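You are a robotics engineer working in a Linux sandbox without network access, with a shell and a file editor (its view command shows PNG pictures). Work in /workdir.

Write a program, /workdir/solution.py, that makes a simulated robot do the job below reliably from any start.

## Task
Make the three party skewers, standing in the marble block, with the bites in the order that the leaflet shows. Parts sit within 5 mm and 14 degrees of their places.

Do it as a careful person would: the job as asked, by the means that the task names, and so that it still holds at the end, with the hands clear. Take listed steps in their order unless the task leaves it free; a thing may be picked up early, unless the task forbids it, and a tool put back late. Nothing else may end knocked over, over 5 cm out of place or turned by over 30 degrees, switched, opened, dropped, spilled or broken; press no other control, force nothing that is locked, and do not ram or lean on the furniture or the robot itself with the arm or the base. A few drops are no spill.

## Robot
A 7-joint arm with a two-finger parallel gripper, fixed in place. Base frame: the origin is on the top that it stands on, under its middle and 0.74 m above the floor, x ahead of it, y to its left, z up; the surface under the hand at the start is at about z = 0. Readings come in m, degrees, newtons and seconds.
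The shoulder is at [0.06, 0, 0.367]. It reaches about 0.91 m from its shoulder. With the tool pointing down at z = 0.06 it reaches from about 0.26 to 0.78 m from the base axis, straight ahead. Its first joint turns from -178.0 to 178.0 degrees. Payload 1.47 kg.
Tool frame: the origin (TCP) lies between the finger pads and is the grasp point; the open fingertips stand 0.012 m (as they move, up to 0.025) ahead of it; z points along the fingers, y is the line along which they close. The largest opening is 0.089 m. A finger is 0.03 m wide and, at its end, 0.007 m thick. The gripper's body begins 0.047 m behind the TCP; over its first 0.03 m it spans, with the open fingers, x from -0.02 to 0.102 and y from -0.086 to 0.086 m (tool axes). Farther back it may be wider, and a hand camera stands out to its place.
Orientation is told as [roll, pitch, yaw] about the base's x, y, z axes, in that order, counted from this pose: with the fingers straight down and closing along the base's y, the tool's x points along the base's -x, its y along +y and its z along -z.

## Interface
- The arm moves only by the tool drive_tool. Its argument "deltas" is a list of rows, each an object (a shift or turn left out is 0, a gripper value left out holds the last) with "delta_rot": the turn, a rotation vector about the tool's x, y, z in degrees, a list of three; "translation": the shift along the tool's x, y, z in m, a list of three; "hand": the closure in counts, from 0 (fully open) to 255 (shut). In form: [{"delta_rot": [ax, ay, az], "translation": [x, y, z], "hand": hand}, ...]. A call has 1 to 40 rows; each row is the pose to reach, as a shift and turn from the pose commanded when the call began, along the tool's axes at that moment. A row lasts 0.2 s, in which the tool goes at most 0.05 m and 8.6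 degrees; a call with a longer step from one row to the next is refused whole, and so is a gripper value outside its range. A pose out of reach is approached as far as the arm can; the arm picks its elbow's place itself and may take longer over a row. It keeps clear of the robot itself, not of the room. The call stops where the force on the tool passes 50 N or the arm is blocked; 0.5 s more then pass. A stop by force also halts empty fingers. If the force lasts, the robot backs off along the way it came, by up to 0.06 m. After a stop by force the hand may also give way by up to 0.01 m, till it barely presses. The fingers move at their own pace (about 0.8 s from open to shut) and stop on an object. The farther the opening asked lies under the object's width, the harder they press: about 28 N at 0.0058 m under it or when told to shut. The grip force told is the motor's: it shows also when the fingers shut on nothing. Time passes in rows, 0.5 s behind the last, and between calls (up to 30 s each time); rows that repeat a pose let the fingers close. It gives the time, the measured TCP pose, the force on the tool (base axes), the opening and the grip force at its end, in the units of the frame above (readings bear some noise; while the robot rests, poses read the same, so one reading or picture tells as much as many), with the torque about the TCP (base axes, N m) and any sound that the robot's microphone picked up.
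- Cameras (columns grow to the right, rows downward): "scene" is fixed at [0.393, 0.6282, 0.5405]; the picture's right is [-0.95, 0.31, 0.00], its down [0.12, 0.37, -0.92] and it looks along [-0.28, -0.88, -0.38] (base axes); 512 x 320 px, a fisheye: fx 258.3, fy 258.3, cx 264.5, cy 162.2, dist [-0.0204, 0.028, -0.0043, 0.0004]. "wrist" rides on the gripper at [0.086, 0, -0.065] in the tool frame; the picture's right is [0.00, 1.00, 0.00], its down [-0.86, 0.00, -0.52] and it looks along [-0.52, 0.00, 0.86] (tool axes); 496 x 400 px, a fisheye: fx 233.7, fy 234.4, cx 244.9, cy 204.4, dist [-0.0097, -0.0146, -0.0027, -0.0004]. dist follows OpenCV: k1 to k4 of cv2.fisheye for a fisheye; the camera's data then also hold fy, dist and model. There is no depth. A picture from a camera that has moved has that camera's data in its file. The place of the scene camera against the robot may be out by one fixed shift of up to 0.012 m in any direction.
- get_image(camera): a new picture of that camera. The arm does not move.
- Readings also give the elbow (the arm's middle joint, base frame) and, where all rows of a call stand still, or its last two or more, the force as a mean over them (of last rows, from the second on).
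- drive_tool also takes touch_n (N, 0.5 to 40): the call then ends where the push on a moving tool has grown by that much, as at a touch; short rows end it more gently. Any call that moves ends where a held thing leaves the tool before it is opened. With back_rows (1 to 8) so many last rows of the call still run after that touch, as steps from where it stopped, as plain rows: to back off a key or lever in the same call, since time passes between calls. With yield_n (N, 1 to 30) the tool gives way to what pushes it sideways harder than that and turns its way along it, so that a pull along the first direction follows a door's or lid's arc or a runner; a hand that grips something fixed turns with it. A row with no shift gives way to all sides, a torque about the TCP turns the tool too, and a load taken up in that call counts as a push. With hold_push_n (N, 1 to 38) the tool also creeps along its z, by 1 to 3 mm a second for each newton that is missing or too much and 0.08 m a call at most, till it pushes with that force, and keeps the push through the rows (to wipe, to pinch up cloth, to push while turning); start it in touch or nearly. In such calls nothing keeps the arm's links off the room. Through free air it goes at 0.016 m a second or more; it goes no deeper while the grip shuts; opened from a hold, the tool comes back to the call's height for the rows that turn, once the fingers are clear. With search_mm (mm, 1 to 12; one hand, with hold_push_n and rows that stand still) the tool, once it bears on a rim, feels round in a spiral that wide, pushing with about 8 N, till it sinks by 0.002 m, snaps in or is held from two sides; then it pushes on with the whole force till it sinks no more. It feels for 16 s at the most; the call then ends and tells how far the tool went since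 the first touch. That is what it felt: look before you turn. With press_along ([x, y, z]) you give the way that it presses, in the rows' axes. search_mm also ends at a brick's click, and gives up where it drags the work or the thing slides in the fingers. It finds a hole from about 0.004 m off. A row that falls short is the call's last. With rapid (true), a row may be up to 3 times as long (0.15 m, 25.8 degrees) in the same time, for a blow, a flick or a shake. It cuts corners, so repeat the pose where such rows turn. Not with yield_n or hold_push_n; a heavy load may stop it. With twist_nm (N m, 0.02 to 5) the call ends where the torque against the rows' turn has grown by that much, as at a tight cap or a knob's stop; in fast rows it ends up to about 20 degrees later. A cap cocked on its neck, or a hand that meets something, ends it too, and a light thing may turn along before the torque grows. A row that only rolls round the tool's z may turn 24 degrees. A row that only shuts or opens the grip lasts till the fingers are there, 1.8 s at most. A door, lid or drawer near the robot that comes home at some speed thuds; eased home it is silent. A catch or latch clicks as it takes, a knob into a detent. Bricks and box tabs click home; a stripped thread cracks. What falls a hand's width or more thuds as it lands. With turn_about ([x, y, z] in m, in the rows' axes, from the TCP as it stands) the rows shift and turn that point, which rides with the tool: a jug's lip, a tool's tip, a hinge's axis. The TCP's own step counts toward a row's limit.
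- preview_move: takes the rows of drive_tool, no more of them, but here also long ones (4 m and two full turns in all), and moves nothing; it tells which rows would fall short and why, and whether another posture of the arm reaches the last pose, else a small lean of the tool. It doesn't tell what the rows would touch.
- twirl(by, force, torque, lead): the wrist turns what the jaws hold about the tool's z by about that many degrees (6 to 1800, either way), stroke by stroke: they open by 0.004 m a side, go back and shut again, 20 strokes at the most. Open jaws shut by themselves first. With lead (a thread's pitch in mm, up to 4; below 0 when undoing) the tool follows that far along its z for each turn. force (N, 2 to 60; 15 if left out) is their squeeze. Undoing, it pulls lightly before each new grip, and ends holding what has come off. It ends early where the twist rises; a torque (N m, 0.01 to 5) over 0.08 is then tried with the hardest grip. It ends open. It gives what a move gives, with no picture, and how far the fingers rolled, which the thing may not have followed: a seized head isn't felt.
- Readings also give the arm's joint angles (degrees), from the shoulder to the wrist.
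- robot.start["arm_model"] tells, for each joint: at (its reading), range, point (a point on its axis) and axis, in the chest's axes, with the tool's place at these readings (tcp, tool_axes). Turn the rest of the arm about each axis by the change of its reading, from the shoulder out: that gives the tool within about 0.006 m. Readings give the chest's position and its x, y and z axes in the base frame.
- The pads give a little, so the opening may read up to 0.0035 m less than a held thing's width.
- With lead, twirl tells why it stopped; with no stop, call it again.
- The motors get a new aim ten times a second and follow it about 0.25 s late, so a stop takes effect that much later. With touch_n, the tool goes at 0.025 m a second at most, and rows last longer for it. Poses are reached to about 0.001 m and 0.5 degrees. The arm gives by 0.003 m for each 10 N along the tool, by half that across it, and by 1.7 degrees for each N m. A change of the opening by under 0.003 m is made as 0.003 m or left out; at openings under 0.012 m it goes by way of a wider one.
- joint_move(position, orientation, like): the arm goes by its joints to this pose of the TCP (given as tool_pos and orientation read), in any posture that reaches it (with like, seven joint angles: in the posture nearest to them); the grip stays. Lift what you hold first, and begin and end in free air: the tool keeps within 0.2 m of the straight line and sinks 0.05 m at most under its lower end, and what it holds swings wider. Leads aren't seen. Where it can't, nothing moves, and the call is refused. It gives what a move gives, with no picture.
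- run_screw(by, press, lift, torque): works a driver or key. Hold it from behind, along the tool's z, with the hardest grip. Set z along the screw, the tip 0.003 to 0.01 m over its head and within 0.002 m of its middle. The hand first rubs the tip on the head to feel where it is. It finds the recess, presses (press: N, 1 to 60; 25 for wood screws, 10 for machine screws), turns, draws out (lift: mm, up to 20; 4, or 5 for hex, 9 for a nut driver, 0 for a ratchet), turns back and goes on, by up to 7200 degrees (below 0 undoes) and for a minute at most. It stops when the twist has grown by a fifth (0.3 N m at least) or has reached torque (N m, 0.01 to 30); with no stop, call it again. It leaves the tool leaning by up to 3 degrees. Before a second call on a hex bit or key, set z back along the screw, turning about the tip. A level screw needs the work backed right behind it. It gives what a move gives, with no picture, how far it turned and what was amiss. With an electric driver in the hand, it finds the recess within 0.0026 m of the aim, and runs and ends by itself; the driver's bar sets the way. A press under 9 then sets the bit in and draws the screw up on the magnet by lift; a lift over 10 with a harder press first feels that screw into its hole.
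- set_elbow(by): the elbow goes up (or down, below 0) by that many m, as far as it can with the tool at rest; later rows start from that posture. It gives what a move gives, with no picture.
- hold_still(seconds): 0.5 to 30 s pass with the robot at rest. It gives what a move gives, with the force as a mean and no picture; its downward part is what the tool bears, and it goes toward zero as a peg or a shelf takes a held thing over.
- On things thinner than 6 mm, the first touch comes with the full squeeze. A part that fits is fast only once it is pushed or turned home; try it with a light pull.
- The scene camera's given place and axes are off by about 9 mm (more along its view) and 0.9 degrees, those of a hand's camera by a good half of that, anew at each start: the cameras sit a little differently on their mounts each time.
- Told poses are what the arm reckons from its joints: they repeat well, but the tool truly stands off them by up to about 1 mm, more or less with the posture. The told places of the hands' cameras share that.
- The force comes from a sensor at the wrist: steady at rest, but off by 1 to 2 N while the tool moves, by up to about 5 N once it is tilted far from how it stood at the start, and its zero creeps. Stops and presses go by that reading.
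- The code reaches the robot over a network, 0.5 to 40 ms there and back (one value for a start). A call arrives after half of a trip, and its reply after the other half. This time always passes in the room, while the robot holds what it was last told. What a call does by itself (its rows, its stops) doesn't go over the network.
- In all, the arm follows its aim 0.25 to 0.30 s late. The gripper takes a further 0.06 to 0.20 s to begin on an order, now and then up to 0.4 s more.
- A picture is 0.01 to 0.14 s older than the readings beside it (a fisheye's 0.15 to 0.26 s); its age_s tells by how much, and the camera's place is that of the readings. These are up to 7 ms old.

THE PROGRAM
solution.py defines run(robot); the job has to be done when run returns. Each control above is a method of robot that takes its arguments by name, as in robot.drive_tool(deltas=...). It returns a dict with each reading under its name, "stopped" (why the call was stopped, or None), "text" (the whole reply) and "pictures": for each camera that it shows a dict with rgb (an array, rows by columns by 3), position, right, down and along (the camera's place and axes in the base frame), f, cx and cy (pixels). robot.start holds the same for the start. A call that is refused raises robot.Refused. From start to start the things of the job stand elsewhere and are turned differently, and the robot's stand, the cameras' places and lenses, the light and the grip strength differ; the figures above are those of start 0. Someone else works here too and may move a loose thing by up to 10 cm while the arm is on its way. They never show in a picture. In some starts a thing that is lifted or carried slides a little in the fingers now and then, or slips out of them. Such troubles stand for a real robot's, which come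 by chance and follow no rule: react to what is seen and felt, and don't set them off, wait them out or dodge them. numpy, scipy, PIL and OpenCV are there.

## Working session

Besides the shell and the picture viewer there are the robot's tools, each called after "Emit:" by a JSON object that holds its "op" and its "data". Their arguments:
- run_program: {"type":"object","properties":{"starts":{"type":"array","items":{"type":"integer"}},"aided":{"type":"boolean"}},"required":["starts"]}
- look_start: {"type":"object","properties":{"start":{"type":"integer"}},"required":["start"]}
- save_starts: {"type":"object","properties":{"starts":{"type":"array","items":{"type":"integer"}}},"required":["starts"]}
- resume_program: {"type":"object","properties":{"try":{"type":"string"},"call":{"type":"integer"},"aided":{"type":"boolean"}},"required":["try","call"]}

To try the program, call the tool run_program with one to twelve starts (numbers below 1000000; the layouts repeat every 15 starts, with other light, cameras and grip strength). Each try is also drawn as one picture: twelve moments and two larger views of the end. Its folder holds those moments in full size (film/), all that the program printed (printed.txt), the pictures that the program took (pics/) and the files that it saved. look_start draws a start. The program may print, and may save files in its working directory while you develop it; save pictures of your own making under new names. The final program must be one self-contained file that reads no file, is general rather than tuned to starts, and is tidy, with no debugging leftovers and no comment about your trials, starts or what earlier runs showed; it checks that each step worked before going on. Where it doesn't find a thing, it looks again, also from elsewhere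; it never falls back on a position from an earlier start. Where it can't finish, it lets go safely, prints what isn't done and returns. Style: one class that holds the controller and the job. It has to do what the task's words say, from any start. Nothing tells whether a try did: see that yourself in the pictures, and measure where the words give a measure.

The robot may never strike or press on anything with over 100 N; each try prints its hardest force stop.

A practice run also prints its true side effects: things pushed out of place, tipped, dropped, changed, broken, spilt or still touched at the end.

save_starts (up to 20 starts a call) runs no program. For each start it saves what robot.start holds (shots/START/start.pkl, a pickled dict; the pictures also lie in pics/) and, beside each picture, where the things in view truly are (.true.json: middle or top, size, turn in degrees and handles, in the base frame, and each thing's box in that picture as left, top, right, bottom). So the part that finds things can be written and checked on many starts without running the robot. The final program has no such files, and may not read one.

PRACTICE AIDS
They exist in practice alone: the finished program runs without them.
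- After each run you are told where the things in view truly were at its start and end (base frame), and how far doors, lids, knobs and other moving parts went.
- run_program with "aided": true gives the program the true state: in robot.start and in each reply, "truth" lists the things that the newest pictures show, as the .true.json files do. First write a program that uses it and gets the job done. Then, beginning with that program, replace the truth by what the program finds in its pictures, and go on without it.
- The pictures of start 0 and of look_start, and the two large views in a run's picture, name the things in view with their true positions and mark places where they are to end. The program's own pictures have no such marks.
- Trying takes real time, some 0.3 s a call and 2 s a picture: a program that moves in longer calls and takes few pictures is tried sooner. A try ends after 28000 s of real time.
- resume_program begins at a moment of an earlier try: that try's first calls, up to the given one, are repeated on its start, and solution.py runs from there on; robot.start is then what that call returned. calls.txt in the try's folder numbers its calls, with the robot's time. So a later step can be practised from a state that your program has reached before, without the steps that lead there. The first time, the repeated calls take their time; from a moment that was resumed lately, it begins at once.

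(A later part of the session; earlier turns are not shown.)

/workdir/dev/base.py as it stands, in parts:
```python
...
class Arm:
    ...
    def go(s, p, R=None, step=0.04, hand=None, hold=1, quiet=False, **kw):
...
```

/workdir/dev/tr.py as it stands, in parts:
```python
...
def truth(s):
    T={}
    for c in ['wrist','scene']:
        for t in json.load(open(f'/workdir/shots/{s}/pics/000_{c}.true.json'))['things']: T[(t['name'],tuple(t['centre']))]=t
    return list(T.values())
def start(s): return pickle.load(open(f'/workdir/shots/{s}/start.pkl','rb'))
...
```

View /workdir/v/a.png

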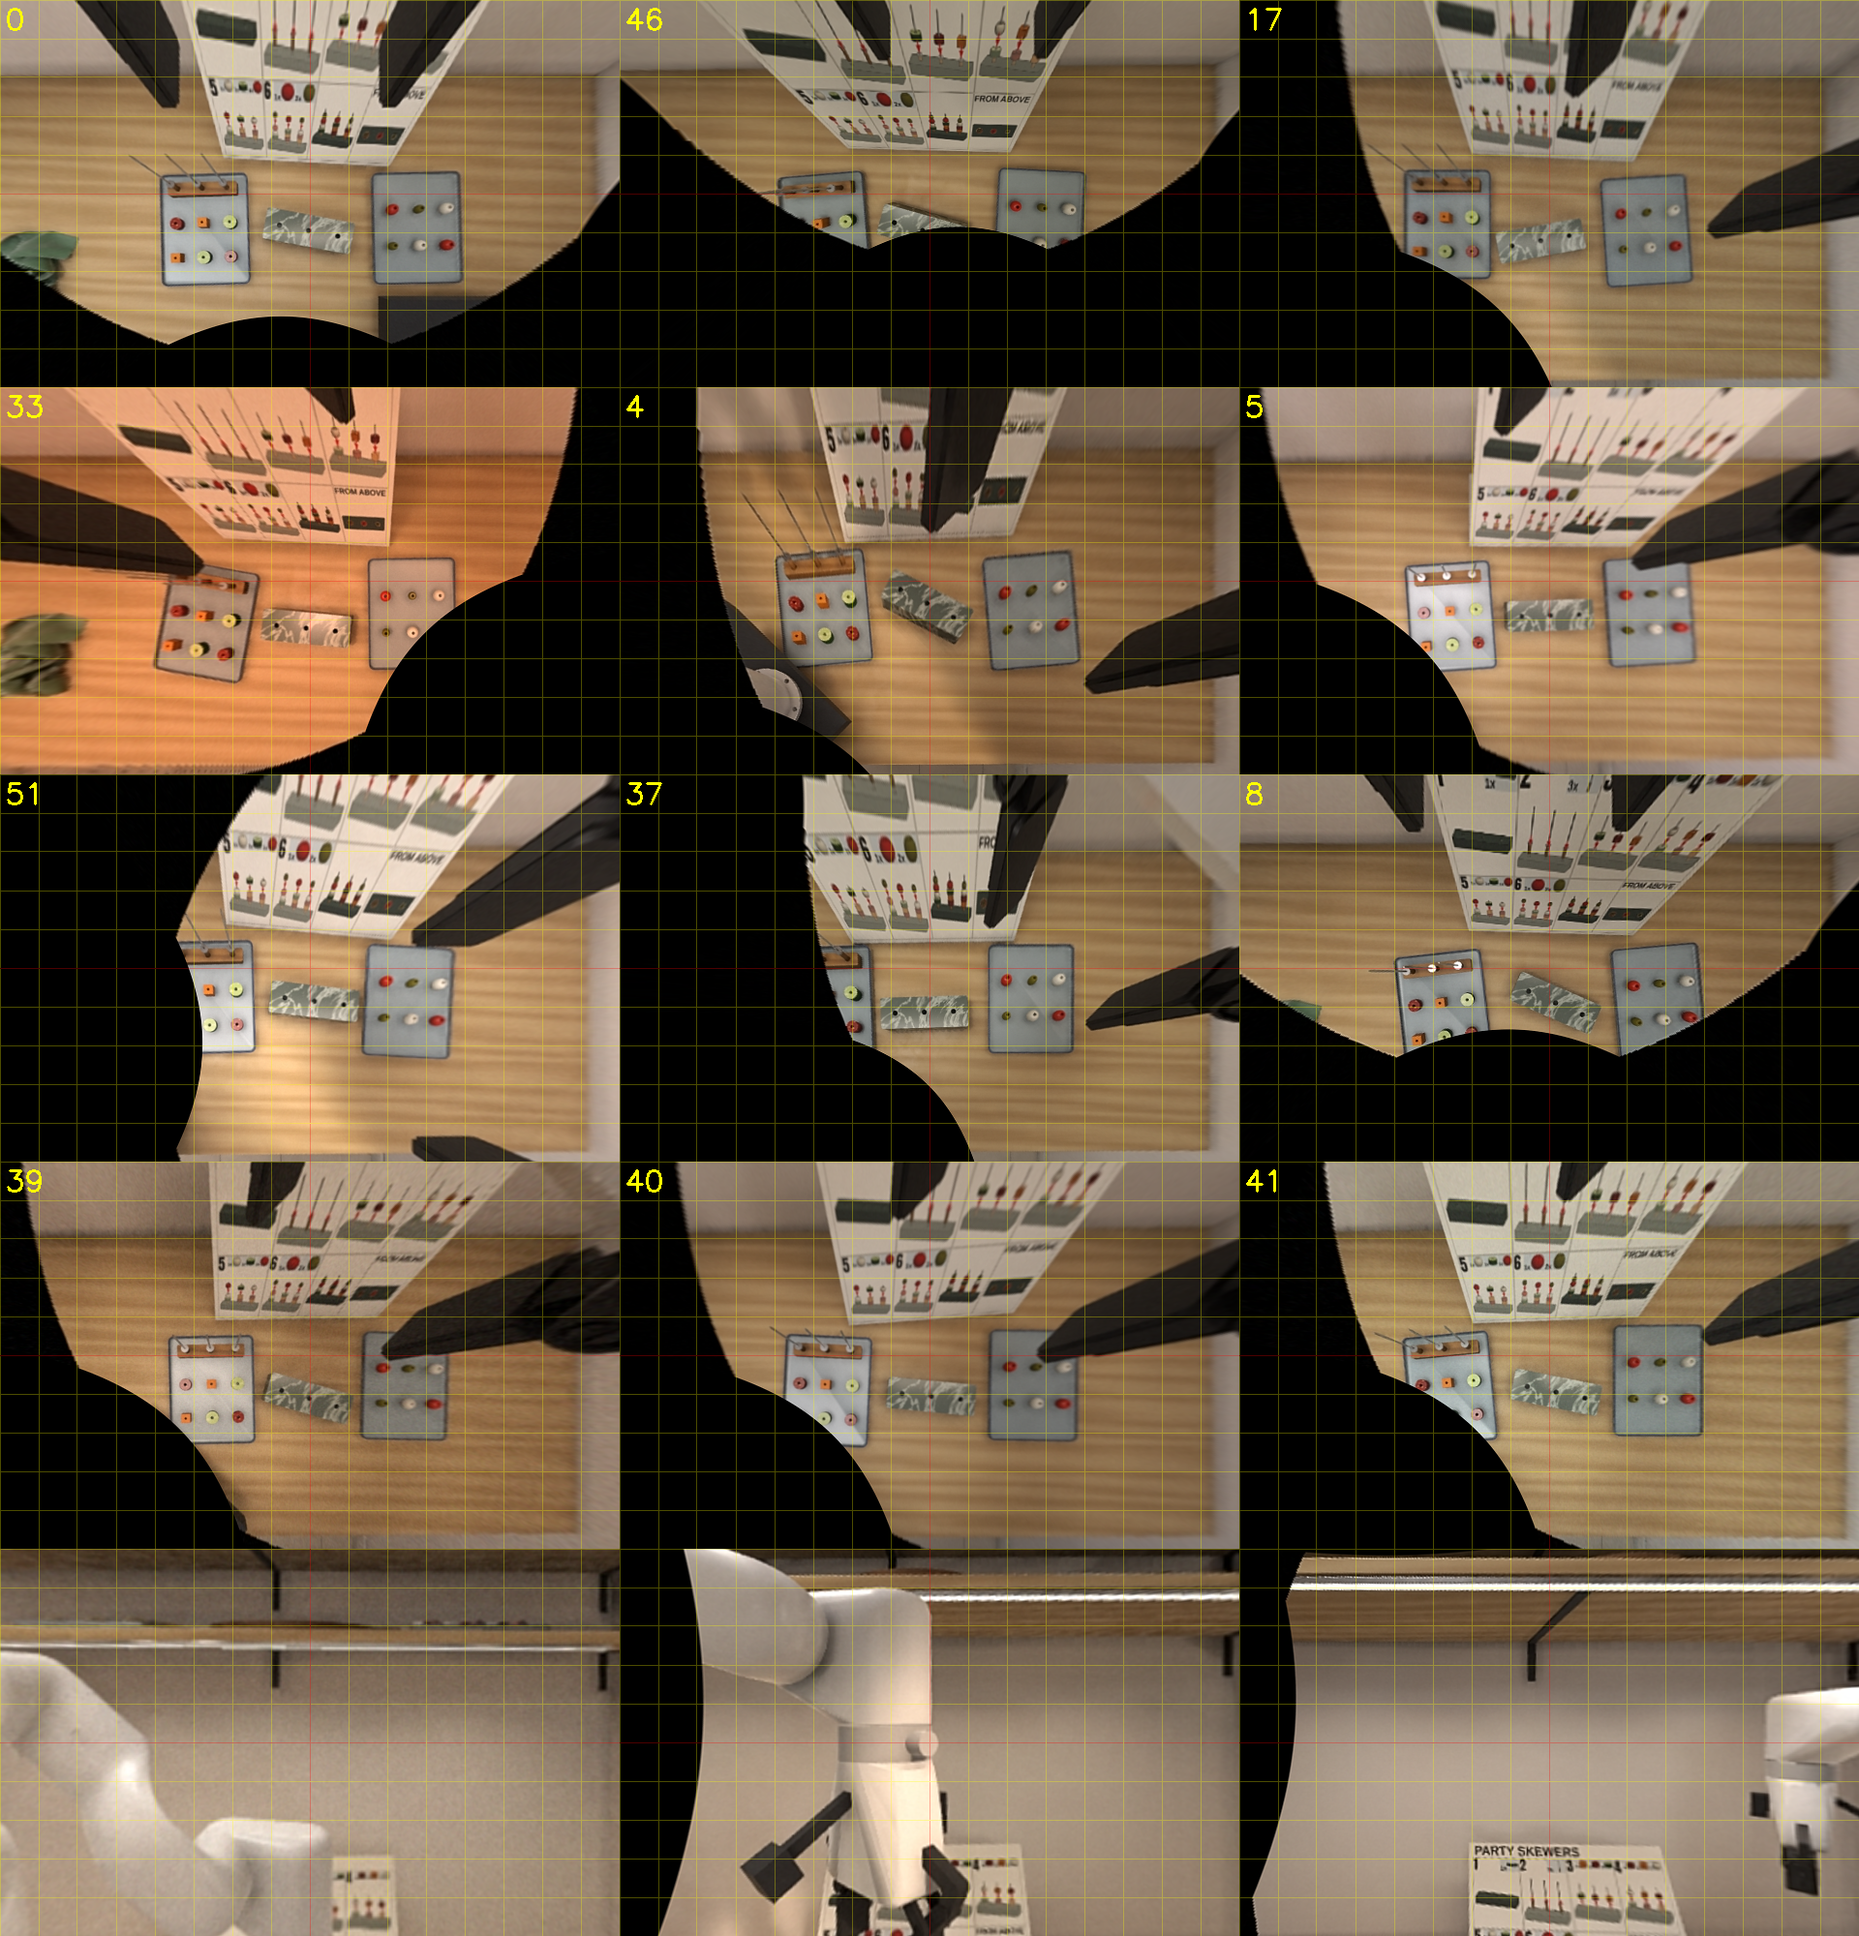

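```bash
cd /workdir && cat > dev/m1.py <<'EOF'
from types import SimpleNamespace as Record

import cv2
import numpy as np
from scipy.ndimage import map_coordinates
from scipy.optimize import least_squares
from scipy.spatial.transform import Rotation

AHEAD, LEFT, UP = np.eye(3)
TOOL_DOWN = np.diag([-1.0, 1.0, -1.0])
FULL_OPENING = 0.0887
FINGERTIP = 0.025
FINGER_HALF_WIDTH = 0.015
PALM = -0.047
CAMERA_IN_TOOL = np.array([0.086, 0.0, -0.065])

TRAY_FLOOR = 0.004
BLOCK_HALF = np.array([0.105, 0.0375, 0.016])
BLOCK_TOP = 0.032
HOLE_PITCH, HOLE_RADIUS, HOLE_FLOOR = 0.0702, 0.0064, 0.008
PICK_LENGTH, GUARD_TOP = 0.14, 0.04
PICK_TIP = HOLE_FLOOR + PICK_LENGTH
SIZES = {"cheddar": (0.023, 0.020), "salami": (0.030, 0.016), "cucumber": (0.033, 0.016),
         "tomato": (0.028, 0.023), "mozzarella": (0.028, 0.022), "olive": (0.021, 0.021)}
LEAFLET_HALF = np.array([0.21, 0.15])
LEAFLET_SLOPE = 60.5


def turn(axis, degrees):
    return Rotation.from_rotvec(np.multiply.outer(np.radians(degrees), axis)).as_matrix()


def compass(heading):
    return turn(UP, heading) @ AHEAD


def heading_of(vector):
    return np.degrees(np.arctan2(vector[..., 1], vector[..., 0]))


def wrap(degrees, period=360.0):
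    return (degrees + period / 2) % period - period / 2


def attitude(heading, tilt):
    """Tool axes with the camera's side facing `heading` and raised by `tilt`."""
    return turn(UP, np.add(heading, 180.0)) @ TOOL_DOWN @ turn(LEFT, tilt)


def box(centre, half, axes=np.eye(3)):
    return np.asarray(centre, float), np.asarray(half, float), axes


def hand_spheres(opening):
    """Spheres (x, y, z, radius) that cover the hand and wrist, in tool axes."""
    side = [(x, opening / 2 + 0.004, z, 0.0045) for x in (-0.011, 0, 0.011) for z in (0.021, 0.011)]
    side += [(x, opening / 2 + 0.008, z, 0.008) for x in (-0.008, 0.008) for z in (-0.001, -0.015)]
    side += [(x, opening / 2 + 0.022, z, 0.011) for x in (-0.005, 0.005) for z in (-0.025, -0.04)]
    side += [(x, y, -0.06, 0.013) for x in (-0.011, 0.011) for y in (0.008, 0.024, 0.04)]
    side += [(0, opening / 2 + 0.033, -0.06, 0.01), (0, 0.027, -0.085, 0.029), (0, 0.018, -0.115, 0.035),
             (-0.046, 0.012, -0.092, 0.017), (-0.046, 0.012, -0.114, 0.017)]
    middle = [(0, 0, -0.085, 0.029), (0.05, 0, -0.118, 0.009), (0.067, 0, -0.104, 0.009), (0.089, 0, -0.081, 0.023)]
    middle += [(0, 0, z, 0.044) for z in (-0.15, -0.19, -0.23, -0.255)]
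    return np.array(side + [(x, -y, z, r) for x, y, z, r in side] + middle)


class SkewerMaker:
    def __init__(self, robot):
        self.robot = robot
        model, chest = robot.start["arm_model"], np.array(robot.start["chest position"])
        self.joint_axes = np.array(model["axis"]) / np.linalg.norm(model["axis"], axis=1)[:, None]
        self.joint_points = np.array(model["point"]) + chest
        self.joint_zero, self.joint_range = np.array(model["at"]), np.array(model["range"])
        self.zero_tcp = np.array(model["tcp"]) + chest
        self.zero_axes = Rotation.from_matrix(np.array(model["tool_axes"]).T).as_matrix()
        self.read(robot.start)
        self.aim = self.tcp, self.axes
        self.block = self.leaflet = self.held = None
        self.loose = []
        self.skewers = [None, None, None]

    def read(self, reply):
        self.reply = reply
        self.tcp = np.array(reply["tool_pos"])
        self.axes = Rotation.from_euler("xyz", reply["orientation"], degrees=True).as_matrix() @ TOOL_DOWN
        self.joints = np.array(reply["joint angles"])
        self.opening = reply["grip_width"]

    def forward(self, joints):
        axes, shift = np.tile(np.eye(3), (len(joints), 1, 1)), np.zeros((len(joints), 3))
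        points, pivots = [], []
        for j in range(7):
            points.append(axes @ self.joint_points[j] + shift)
            pivots.append(axes @ self.joint_axes[j])
            axes = axes @ turn(self.joint_axes[j], joints[:, j] - self.joint_zero[j])
            shift = points[-1] - axes @ self.joint_points[j]
        return axes @ self.zero_tcp + shift, axes @ self.zero_axes, np.stack(points, 1), np.stack(pivots, 1)

    def inverse(self, tcp, axes, joints=None):
        """Joint angles for many poses at once, elbow up, and whether each pose is reached."""
        if joints is None:
            bearing = heading_of(tcp - 0.25 * axes[:, :, 2] - self.joint_points[0])
            joints = np.tile([0.0, 20, 0, 120, 0, 50, 0], (len(tcp), 1))
            joints[:, 0] = bearing
            joints[:, 6] = wrap(bearing - heading_of(axes[:, :, 1]) - 90)
        for step in range(30):
            now, now_axes, points, pivots = self.forward(joints)
            error = np.c_[tcp - now, 0.2 * Rotation.from_matrix(axes @ now_axes.swapaxes(1, 2)).as_rotvec()]
            effect = np.concatenate([np.cross(pivots, now[:, None] - points), 0.2 * pivots], 2)
            solve = effect @ np.linalg.inv(effect.swapaxes(1, 2) @ effect + 2e-5 * np.eye(6))
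            change = -0.3 * (step < 22) * np.radians(joints) * (np.arange(7) == 2)
            change += np.einsum("nij,nj->ni", solve, error - np.einsum("nij,ni->nj", effect, change))
            change /= np.maximum(1, np.abs(change).max(1) / 0.3)[:, None]
            joints = np.clip(joints + np.degrees(change), *self.joint_range.T)
        return joints, np.linalg.norm(error, axis=1) < 3e-4

    def hole(self, slot):
        return self.block.centre + compass(self.block.heading) * HOLE_PITCH * (slot - 1)

    def stack_top(self, slot):
        return HOLE_FLOOR + GUARD_TOP + sum(SIZES[kind][1] for kind in self.skewers[slot])

    def obstacles(self, skip=None):
        found = [box([0, 0.035, 0.05], [0.142, 0.177, 0.056]), box([0, 0, 1.24], [2, 2, 0.52])]
        found += [box(self.joint_points[0] * [1, 1, 0.6], [0.062, 0.062, 0.23], turn(UP, a)) for a in (0,)]
        if self.leaflet:
            flat = turn(UP, self.leaflet.heading)
            slope = flat @ turn(AHEAD, LEAFLET_SLOPE)
            found += [box(self.leaflet.foot + slope @ [0, 0.15, -0.02], [0.22, 0.165, 0.03], slope),
                      box(self.leaflet.foot + flat @ [0, 0.15, 0.1], [0.22, 0.06, 0.1], flat),
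                      box(self.leaflet.foot + flat @ [0, 1.19, 0], [3, 1, 2], flat),
                      box(self.leaflet.foot + flat @ [1.66, 0, 0], [1, 3, 2], flat)]
        if self.block:
            found.append(box(self.block.centre + UP * BLOCK_HALF[2], BLOCK_HALF, turn(UP, self.block.heading)))
            for slot, stack in enumerate(self.skewers):
                if stack is not None and skip != slot:
                    found.append(box(self.hole(slot) + UP * PICK_TIP / 2, [0.004, 0.004, PICK_TIP / 2]))
                    half = self.stack_top(slot) / 2
                    found.append(box(self.hole(slot) + UP * half, [0.015, 0.015, half], turn(UP, self.block.heading)))
        for thing in self.loose:
            if thing is not skip and thing is not self.held:
                width, height = SIZES.get(thing.kind, (0.008, PICK_LENGTH))
                found.append(box(thing.centre, [width / 2, width / 2, height / 2], Rotation.align_vectors(thing.axis, UP)[0].as_matrix()))
        return found

    def clearance(self, joints, spheres, obstacles, floor=True):
        """Least distance of the hand and forearm from the obstacles, for many postures."""
        tcp, axes, points, _ = self.forward(joints)
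        forearm = [points[:, 3] + (points[:, 4] - points[:, 3]) * part for part in (0, 0.35, 0.7, 1)]
        centres = np.concatenate([tcp[:, None] + spheres[:, :3] @ axes.swapaxes(1, 2), np.stack(forearm, 1)], 1)
        radii = np.r_[spheres[:, 3], 0.05, 0.055, 0.055, 0.05]
        gaps = np.where(floor | (radii > 0.012), centres[..., 2] - radii - 0.011, 1.0)
        for centre, half, frame in obstacles:
            beyond = np.abs((centres - centre) @ frame) - half
            gaps = np.minimum(gaps, np.linalg.norm(np.maximum(beyond, 0), axis=2) + np.minimum(beyond.max(2), 0) - radii)
        return gaps.min(1)

    def rate(self, tcp, axes, rise, opening, skip=None):
        """Cost (infinite if unfit) and upper posture of vertical strokes that end at the given poses."""
        joints, cost = None, np.zeros(len(tcp))
        for part in (1, 0.6, 0.3, 0) if np.any(rise) else (1,):
            joints, reached = self.inverse(tcp + np.multiply.outer(rise * part, UP), axes, joints)
            upper = joints if part == 1 else upper
            margin = np.minimum(joints - self.joint_range[:, 0], self.joint_range[:, 1] - joints).min(1)
            gap = self.clearance(joints, hand_spheres(opening), self.obstacles(skip), floor=False)
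            strain = (np.maximum(25 - margin, 0) / 10) ** 2 + (np.maximum(0.025 - gap, 0) / 0.01) ** 2
            strain += (joints[:, 4] / 80) ** 2 + (joints[:, 2] / 20) ** 2 + (np.maximum(55 - joints[:, 3], 0) / 20) ** 2
            cost = np.maximum(cost, np.where(reached & (margin > 6) & (joints[:, 3] > 25) & (gap > 0.004), strain, np.inf))
        return cost, upper

    def grip_point(self, kind, tilt):
        """Where, in tool axes, an upright thing is held: as deep as the fingers can go."""
        if kind == "pick":
            return np.array([-0.004 * tilt / 30, 0, 0.014])
        across = -0.007 * np.clip(tilt / 30, -1, 1)
        corner = (FINGER_HALF_WIDTH - abs(across)) * abs(np.sin(np.radians(tilt)))
        return np.array([across, 0, FINGERTIP - (SIZES[kind][1] / 2 - 0.0025 - corner) / np.cos(np.radians(tilt))])

    def lowest(self, kind, slot, grip, tilt):
        """Height down to which a held bite's middle can be led before it is seated or the tip nears the palm."""
        seated = self.stack_top(slot) + SIZES[kind][1] / 2
        if grip[0] + (grip[2] - PALM) * np.tan(np.radians(tilt)) > 0.031:
            return seated
        return max(seated, PICK_TIP - (grip[2] - PALM - 0.005) / np.cos(np.radians(tilt)))

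    def plan_place(self, kind, slot, grip, tilt, shun=()):
        """Best heading for bringing a held thing down at a slot."""
        swings = (0,) if kind == "cheddar" else (0, -15, 15, -30, 30, -45, 45, -90, 90)
        swings = np.array([a + b for a in (90, -90) for b in swings if a + b not in shun])
        axes = attitude(self.block.heading + swings, np.full(len(swings), tilt))
        if kind == "pick":
            low, rise, opening = HOLE_FLOOR + PICK_HOLD, 0.045, 0.02
        else:
            low = self.lowest(kind, slot, grip, tilt)
            rise, opening = PICK_TIP + 0.03 - low, SIZES[kind][0] + 0.012
        cost, joints = self.rate(self.hole(slot) + UP * low - axes @ grip, axes, rise, opening, slot)
        cost += (wrap(swings - 90, 180) / 30) ** 2
        best = cost.argmin()
        return Record(cost=cost[best], swing=swings[best], joints=joints[best], low=low, rise=rise)

    def plan_grasp(self, thing, slot):
        kind = thing.kind
        step = 90 if kind == "cheddar" else 15
        headings = thing.heading + np.arange(0, 360, step)
        point = thing.centre + (UP * (PICK_HOLD - PICK_LENGTH / 2) if kind == "pick" else 0)
        opening = 0.022 if kind == "pick" else SIZES[kind][0] + 0.014
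        plans = []
        for tilt in (30, 38, 15, 0):
            if plans and min(plan.cost for plan in plans) < abs(tilt - 30) / 8:
                break
            grip = self.grip_point(kind, tilt)
            place = self.plan_place(kind, slot, grip, tilt)
            if np.isinf(place.cost):
                continue
            axes = attitude(headings, np.full(len(headings), tilt))
            cost, joints = self.rate(point - axes @ grip, axes, 0.085 if kind == "pick" else 0.06, opening, thing)
            cost += place.cost + abs(tilt - 30) / 8 + np.abs(joints - place.joints).max(1) / 150
            plans += [Record(cost=c, heading=h, tilt=tilt, grip=grip, joints=q, opening=opening, place=place)
                      for c, h, q in zip(cost, headings, joints) if np.isfinite(c)]
        return sorted(plans, key=lambda plan: plan.cost)

    def load_spheres(self):
        spheres = hand_spheres(self.opening)
        if self.held is None:
            return spheres
        if self.held.kind == "pick":
            along = [(*(self.held.grip + self.held.axis_in_hand * (h - PICK_HOLD)), 0.009) for h in np.arange(0.009, 0.07, 0.015)]
            return np.vstack([spheres, along])
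        return np.vstack([spheres, [*self.held.grip, SIZES[self.held.kind][0] / 2]])

    def route(self, goal):
        """Postures that lead to `goal` through free air, or None."""
        spheres, obstacles = self.load_spheres(), self.obstacles()
        ends = np.array([self.joints, goal])
        tcp, axes, _, _ = self.forward(ends)
        end_gaps = self.clearance(ends, spheres, obstacles)
        stops = [[ends[0]], [ends[1]]]
        for end in (0, 1):
            outward = compass(heading_of(tcp[end] - self.joint_points[0]))
            comfort = self.joint_points[0] * [1, 1, 0] + outward * 0.38 + UP * tcp[end, 2]
            places = np.array([(1 - pull) * tcp[end] + pull * comfort + UP * min(lift, 0.35 - tcp[end, 2])
                               for lift, pull in ((0.05, 0), (0.1, 0), (0.16, 0), (0.1, 0.3), (0.16, 0.5), (0.25, 1))])
            joints, reached = self.inverse(places, np.tile(axes[end], (len(places), 1, 1)), np.tile(ends[end], (len(places), 1)))
            stops[end] += list(joints[reached])
        ways = [[ends[0], first, second, ends[1]] for first in stops[0] for second in stops[1]]
        ways.sort(key=lambda way: sum(np.abs(b - a).max() + 15 * np.any(b != a) for a, b in zip(way, way[1:])))
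        best, best_slack = None, -0.012
        for way in ways:
            path = np.vstack([np.linspace(a, b, int(np.abs(b - a).max() / 1.5) + 2) for a, b in zip(way, way[1:])])
            places = self.forward(path)[0]
            wanted = np.min([gap - 0.002 + 0.1 * np.linalg.norm(places - end, axis=1) for gap, end in zip(end_gaps, tcp)], 0)
            gaps = self.clearance(path, spheres, obstacles)
            slack = (gaps - np.minimum(wanted, 0.02)).min()
            if slack > best_slack and gaps.min() > min(0.004, end_gaps.min() - 0.002):
                best, best_slack = [b for a, b in zip(way, way[1:]) if np.any(b != a)], slack
            if best_slack >= 0:
                break
        return best


PICK_HOLD = 0.085
EOF
cat > dev/t_plan.py <<'EOF'
import sys,time; sys.path.insert(0,'/workdir/dev')
from m1 import *; from tr import *
NAMES={'cheddar cube':'cheddar','salami chunk':'salami','cucumber chunk':'cucumber','pierced tomato':'tomato','mozzarella pearl':'mozzarella','queen olive':'olive','party pick':'pick'}
RECIPE=[['cucumber','mozzarella','tomato','olive'],['salami','cheddar','cucumber','tomato'],['cheddar','salami','mozzarella','olive']]
for s in eval(sys.argv[1]):
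    st=start(s); M=SkewerMaker(Record(start=st)); T=truth(s); o,u,v=kit(s)
    b=[t for t in T if t['name']=='marble block'][0]
    M.block=Record(centre=np.array(b['centre'])*[1,1,0],heading=b['yaw']); M.leaflet=Record(foot=o+0.18*v,heading=heading_of(u))
    M.loose=[Record(kind=NAMES[t['name']],centre=np.array(t['centre']),axis=UP,heading=t['yaw']) for t in T if t['name'] in NAMES]
    out=[];t0=time.time()
    for kind,slot in [('pick',k) for k in range(3)]+[(RECIPE[k][l],k) for l in range(4) for k in range(3)]:
        c=[t for t in M.loose if t.kind==kind]
        if not c: continue
        th=c[0]; P=M.plan_grasp(th,slot)
        if not P: out.append(f'{kind[:4]} NONE {th.centre[:2]}')
        else:
            p=P[0]; M.opening=p.opening; r1=M.route(p.joints); M.joints=p.joints; M.held=th; th.grip=p.grip; th.axis_in_hand=attitude(0,p.tilt).T@UP; r2=M.route(p.place.joints); M.joints=p.place.joints; M.held=None
            out.append(f'{kind[:4]} c{p.cost:.1f}/{p.place.cost:.1f} t{p.tilt} s{p.place.swing} r{len(r1) if r1 else None}{len(r2) if r2 else None}')
            if kind=='pick':
                tp,ax,_,_=M.forward(M.joints[None]); M.joints=M.inverse(tp+UP*0.04,ax,M.joints[None])[0][0]
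        M.loose=[t for t in M.loose if t is not th]
        if kind=='pick': M.skewers[slot]=[]
        else: M.skewers[slot].append(kind)
    print(s,round(time.time()-t0,1),' | '.join(out))
EOF
OMP_NUM_THREADS=1 python3 dev/t_plan.py "range(15)"
```

```text
0 8.5 pick c3.0/0.1 t15 s-90 r13 | pick c2.2/0.2 t30 s-90 r23 | pick c0.8/0.2 t30 s-90 r23 | cucu c1.6/0.7 t30 s-75 r22 | sala c1.8/1.4 t30 s-90 r22 | ched c2.1/1.0 t30 s-90 r22 | mozz NONE [0.25  0.082] | ched c2.2/0.9 t30 s-90 r23 | sala c2.1/1.3 t30 s-90 r22 | toma NONE [0.251 0.016] | cucu c2.2/1.7 t30 s-90 r22 | mozz c4.9/1.2 t30 s-90 r11 | oliv NONE [0.249 0.148] | toma c3.8/1.3 t30 s-90 r12 | oliv c4.2/1.0 t30 s-90 r11
1 10.8 pick c7.0/6.3 t30 s-45 rNone2 | pick c8.4/7.3 t30 s-60 r12 | pick c4.6/2.9 t30 s-75 r12 | cucu NONE [0.204 0.119] | sala NONE [0.21  0.053] | ched NONE [0.199 0.184] | mozz c8.1/6.9 t30 s-45 r21 | ched NONE [0.289 0.125] | sala c7.9/4.1 t15 s-75 r2None | toma c7.4/6.9 t30 s-45 r11 | cucu NONE [0.294 0.06 ] | mozz c4.6/4.0 t30 s-75 r11 | oliv c7.6/6.9 t30 s-45 r11 | toma c6.0/5.5 t30 s-60 r11 | oliv c4.3/3.8 t30 s-75 r11
2 11.4 pick c2.1/1.4 t30 s-90 rNone2 | pick c1.1/0.2 t30 s-90 r12 | pick c0.7/0.2 t30 s-90 r11 | cucu NONE [0.231 0.096] | sala NONE [0.277 0.049] | ched NONE [0.184 0.143] | mozz c4.2/3.2 t30 s-90 r32 | ched c6.7/1.0 t30 s-90 r12 | sala c4.7/0.5 t30 s-105 r12 | toma c3.7/1.9 t38 s-90 r12 | cucu c4.6/1.7 t30 s-90 r12 | mozz c1.2/0.5 t30 s-105 r22 | oliv c3.2/1.7 t38 s-90 r22 | toma c2.1/1.3 t30 s-90 r22 | oliv c0.8/0.3 t30 s-90 r22
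3 8.7 pick c2.7/0.1 t30 s-90 r12 | pick c2.1/0.2 t30 s-90 r23 | pick c1.2/0.7 t30 s-90 r22 | cucu c1.8/0.8 t30 s-75 r22 | sala c1.8/1.5 t30 s-90 r22 | ched c2.8/1.8 t30 s-90 r22 | mozz NONE [ 0.249 -0.095] | ched c2.3/0.9 t30 s-90 r12 | sala c2.6/1.9 t30 s-90 r21 | toma NONE [ 0.203 -0.142] | cucu c2.0/1.6 t30 s-90 r22 | mozz c5.1/1.8 t30 s-90 r11 | oliv NONE [ 0.295 -0.047] | toma c3.6/1.3 t30 s-90 r12 | oliv c4.7/1.8 t30 s-90 r11
4 11.5 pick c3.3/2.0 t30 s-60 rNone3 | pick c3.3/2.4 t30 s-75 r23 | pick c2.1/1.4 t30 s105 r22 | cucu NONE [0.232 0.077] | sala NONE [0.283 0.035] | ched NONE [0.182 0.12 ] | mozz c3.2/2.1 t30 s-60 r22 | ched c9.5/3.2 t15 s-90 r2None | sala c8.7/2.6 t15 s-90 r22 | toma c2.5/1.9 t30 s-60 r11 | cucu c6.9/3.5 t15 s-60 r2None | mozz c3.7/2.8 t30 s-90 r12 | oliv c2.1/1.7 t30 s-60 r22 | toma c4.4/3.7 t30 s-75 r22 | oliv c2.1/1.6 t30 s-75 r22
5 10.2 pick c1.6/0.5 t30 s-75 rNone2 | pick c1.3/0.2 t30 s-90 r13 | pick c0.7/0.1 t30 s-90 r22 | cucu NONE [0.249 0.049] | sala NONE [0.298 0.006] | ched NONE [0.2   0.093] | mozz c2.0/1.0 t30 s-75 r22 | ched c6.8/0.9 t30 s-90 r22 | sala c7.3/0.9 t15 s-105 r21 | toma c1.7/1.0 t30 s-75 r22 | cucu c4.3/1.5 t30 s-90 r22 | mozz c1.2/0.5 t30 s-105 r22 | oliv c1.0/0.5 t30 s-90 r22 | toma c2.0/1.3 t30 s-90 r22 | oliv c0.7/0.3 t30 s-90 r22
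6 7.5 pick c0.8/0.4 t30 s-75 r23 | pick c0.6/0.2 t30 s-90 r23 | pick c0.4/0.1 t30 s-90 r22 | cucu c6.7/0.7 t30 s-75 r22 | sala c4.0/1.4 t30 s-90 r22 | ched NONE [0.14  0.224] | mozz c1.4/0.4 t30 s-75 r22 | ched c4.2/0.8 t30 s-90 r22 | sala c3.1/0.7 t30 s-105 r22 | toma c1.1/0.4 t30 s-75 r22 | cucu c2.6/1.7 t30 s-90 r23 | mozz c1.4/0.6 t30 s-105 r22 | oliv c0.8/0.3 t30 s-75 r22 | toma c1.8/1.3 t30 s-90 r22 | oliv c0.8/0.2 t30 s-90 r22
7 12.1 pick c2.0/1.3 t30 s-75 rNone2 | pick c1.4/0.5 t30 s-90 r12 | pick c0.7/0.1 t30 s-90 r11 | cucu NONE [0.222 0.1  ] | sala NONE [0.27  0.055] | ched NONE [0.174 0.146] | mozz c3.8/2.7 t30 s-90 r22 | ched c7.2/1.2 t30 s-90 r12 | sala c5.9/0.9 t15 s-105 r11 | toma c3.0/2.3 t30 s-90 r11 | cucu c4.9/1.8 t30 s-90 r12 | mozz c1.5/0.7 t30 s-105 r22 | oliv c2.7/2.3 t30 s-90 r22 | toma c2.2/1.4 t30 s-90 r12 | oliv c0.8/0.3 t30 s-90 r22
8 14.5 pick c1.3/0.4 t30 s-90 r12 | pick c4.2/2.7 t30 s-90 r12 | pick c5.2/4.7 t30 s-105 r12 | cucu c3.2/2.1 t30 s-75 rNone2 | sala c4.8/3.9 t30 s-90 r21 | ched c8.0/5.7 t15 s-90 r2None | mozz NONE [ 0.241 -0.127] | ched c4.8/3.9 t30 s-90 rNone2 | sala c5.2/4.6 t30 s-105 r11 | toma c6.0/1.5 t30 s-75 rNone1 | cucu c4.4/3.9 t30 s-90 r22 | mozz c6.7/4.7 t30 s-105 r1None | oliv NONE [ 0.235 -0.061] | toma c8.0/3.9 t30 s-90 r11 | oliv c7.8/4.7 t30 s-105 r11
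9 10.3 pick c2.7/1.4 t30 s-60 r13 | pick c2.3/1.5 t30 s-90 r13 | pick c1.2/0.5 t30 s-90 r22 | cucu NONE [0.235 0.072] | sala NONE [0.283 0.026] | ched NONE [0.188 0.118] | mozz c2.9/1.7 t30 s-75 r22 | ched c7.6/1.6 t15 s-90 r2None | sala c7.7/1.9 t15 s-105 r22 | toma c2.1/1.4 t30 s-75 r11 | cucu c6.0/2.9 t30 s-90 r22 | mozz c2.4/1.6 t30 s-90 r12 | oliv c1.6/1.2 t30 s-75 r22 | toma c3.1/2.4 t30 s-90 r12 | oliv c1.0/0.5 t30 s-90 r12
10 10.1 pick c2.1/0.9 t30 s-75 rNone3 | pick c1.8/0.6 t30 s-90 r13 | pick c1.1/0.2 t30 s-90 r12 | cucu NONE [0.214 0.08 ] | sala NONE [0.258 0.031] | ched NONE [0.17  0.129] | mozz c2.7/1.7 t30 s-75 r22 | ched c8.0/1.4 t15 s-90 r12 | sala c7.3/1.0 t15 s-105 r11 | toma c2.3/1.7 t30 s-75 r11 | cucu c5.8/2.0 t30 s-90 r22 | mozz c1.8/1.1 t30 s-105 r12 | oliv c1.8/1.3 t30 s-90 r22 | toma c2.3/1.6 t30 s-90 r12 | oliv c0.7/0.3 t30 s-90 r22
11 10.7 pick c2.0/0.8 t30 s-75 rNone2 | pick c1.8/0.6 t30 s-90 r13 | pick c0.8/0.1 t30 s-90 r22 | cucu NONE [0.246 0.054] | sala NONE [0.296 0.012] | ched NONE [0.195 0.097] | mozz c1.9/0.9 t30 s-75 r22 | ched c7.7/1.2 t15 s-90 r22 | sala c7.6/0.9 t15 s105 r21 | toma c1.3/0.7 t30 s-75 r21 | cucu c4.9/2.1 t30 s-90 r22 | mozz c1.5/0.8 t30 s105 r22 | oliv c1.0/0.5 t30 s-75 r22 | toma c2.3/1.6 t30 s-90 r12 | oliv c0.7/0.3 t30 s-90 r22
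12 9.6 pick c2.1/0.9 t30 s-75 rNone2 | pick c1.6/0.8 t30 s-90 r13 | pick c0.8/0.2 t30 s-90 r22 | cucu NONE [ 0.231 -0.095] | sala NONE [ 0.231 -0.161] | ched NONE [ 0.231 -0.029] | mozz c2.2/1.1 t30 s-75 r22 | ched c7.0/1.1 t15 s-90 r22 | sala c7.0/1.2 t15 s105 r21 | toma c1.6/0.9 t30 s-75 r11 | cucu c5.0/2.3 t30 s-90 r22 | mozz c1.8/1.1 t30 s-90 r12 | oliv c1.1/0.7 t30 s-75 r22 | toma c2.2/1.8 t30 s-90 r12
13 7.9 pick c3.0/0.1 t15 s-90 r13 | pick c2.3/0.2 t30 s-90 r23 | pick c1.1/0.5 t30 s-105 r22 | cucu c1.8/0.8 t30 s-75 r22 | sala c1.9/1.5 t30 s-90 r22 | ched c2.8/1.7 t30 s-90 r22 | mozz NONE [0.241 0.082] | ched c2.2/0.8 t30 s-90 r22 | sala c2.6/1.9 t30 s-105 r21 | toma NONE [0.251 0.017] | cucu c2.1/1.6 t30 s-90 r12 | mozz c5.4/1.7 t30 s-90 r11 | oliv NONE [0.23  0.147] | toma c4.1/1.3 t30 s-90 r22 | oliv c4.0/0.6 t30 s-90 r21
14 9.7 pick c2.2/0.9 t30 s-75 rNone3 | pick c1.6/0.8 t30 s-90 r13 | pick c0.9/0.2 t30 s-90 r22 | cucu NONE [0.238 0.062] | sala NONE [0.283 0.013] | ched NONE [0.194 0.11 ] | mozz c2.1/1.1 t30 s-75 r22 | ched c7.3/1.2 t15 s-90 r22 | sala c6.8/0.9 t15 s105 r22 | toma c1.5/0.8 t30 s-75 r21 | cucu c5.4/2.3 t30 s-90 r22 | mozz c1.8/1.0 t30 s105 r22 | oliv c1.1/0.7 t30 s-75 r22 | toma c2.5/1.8 t30 s-90 r22 | oliv c0.8/0.3 t30 s-90 r22
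```

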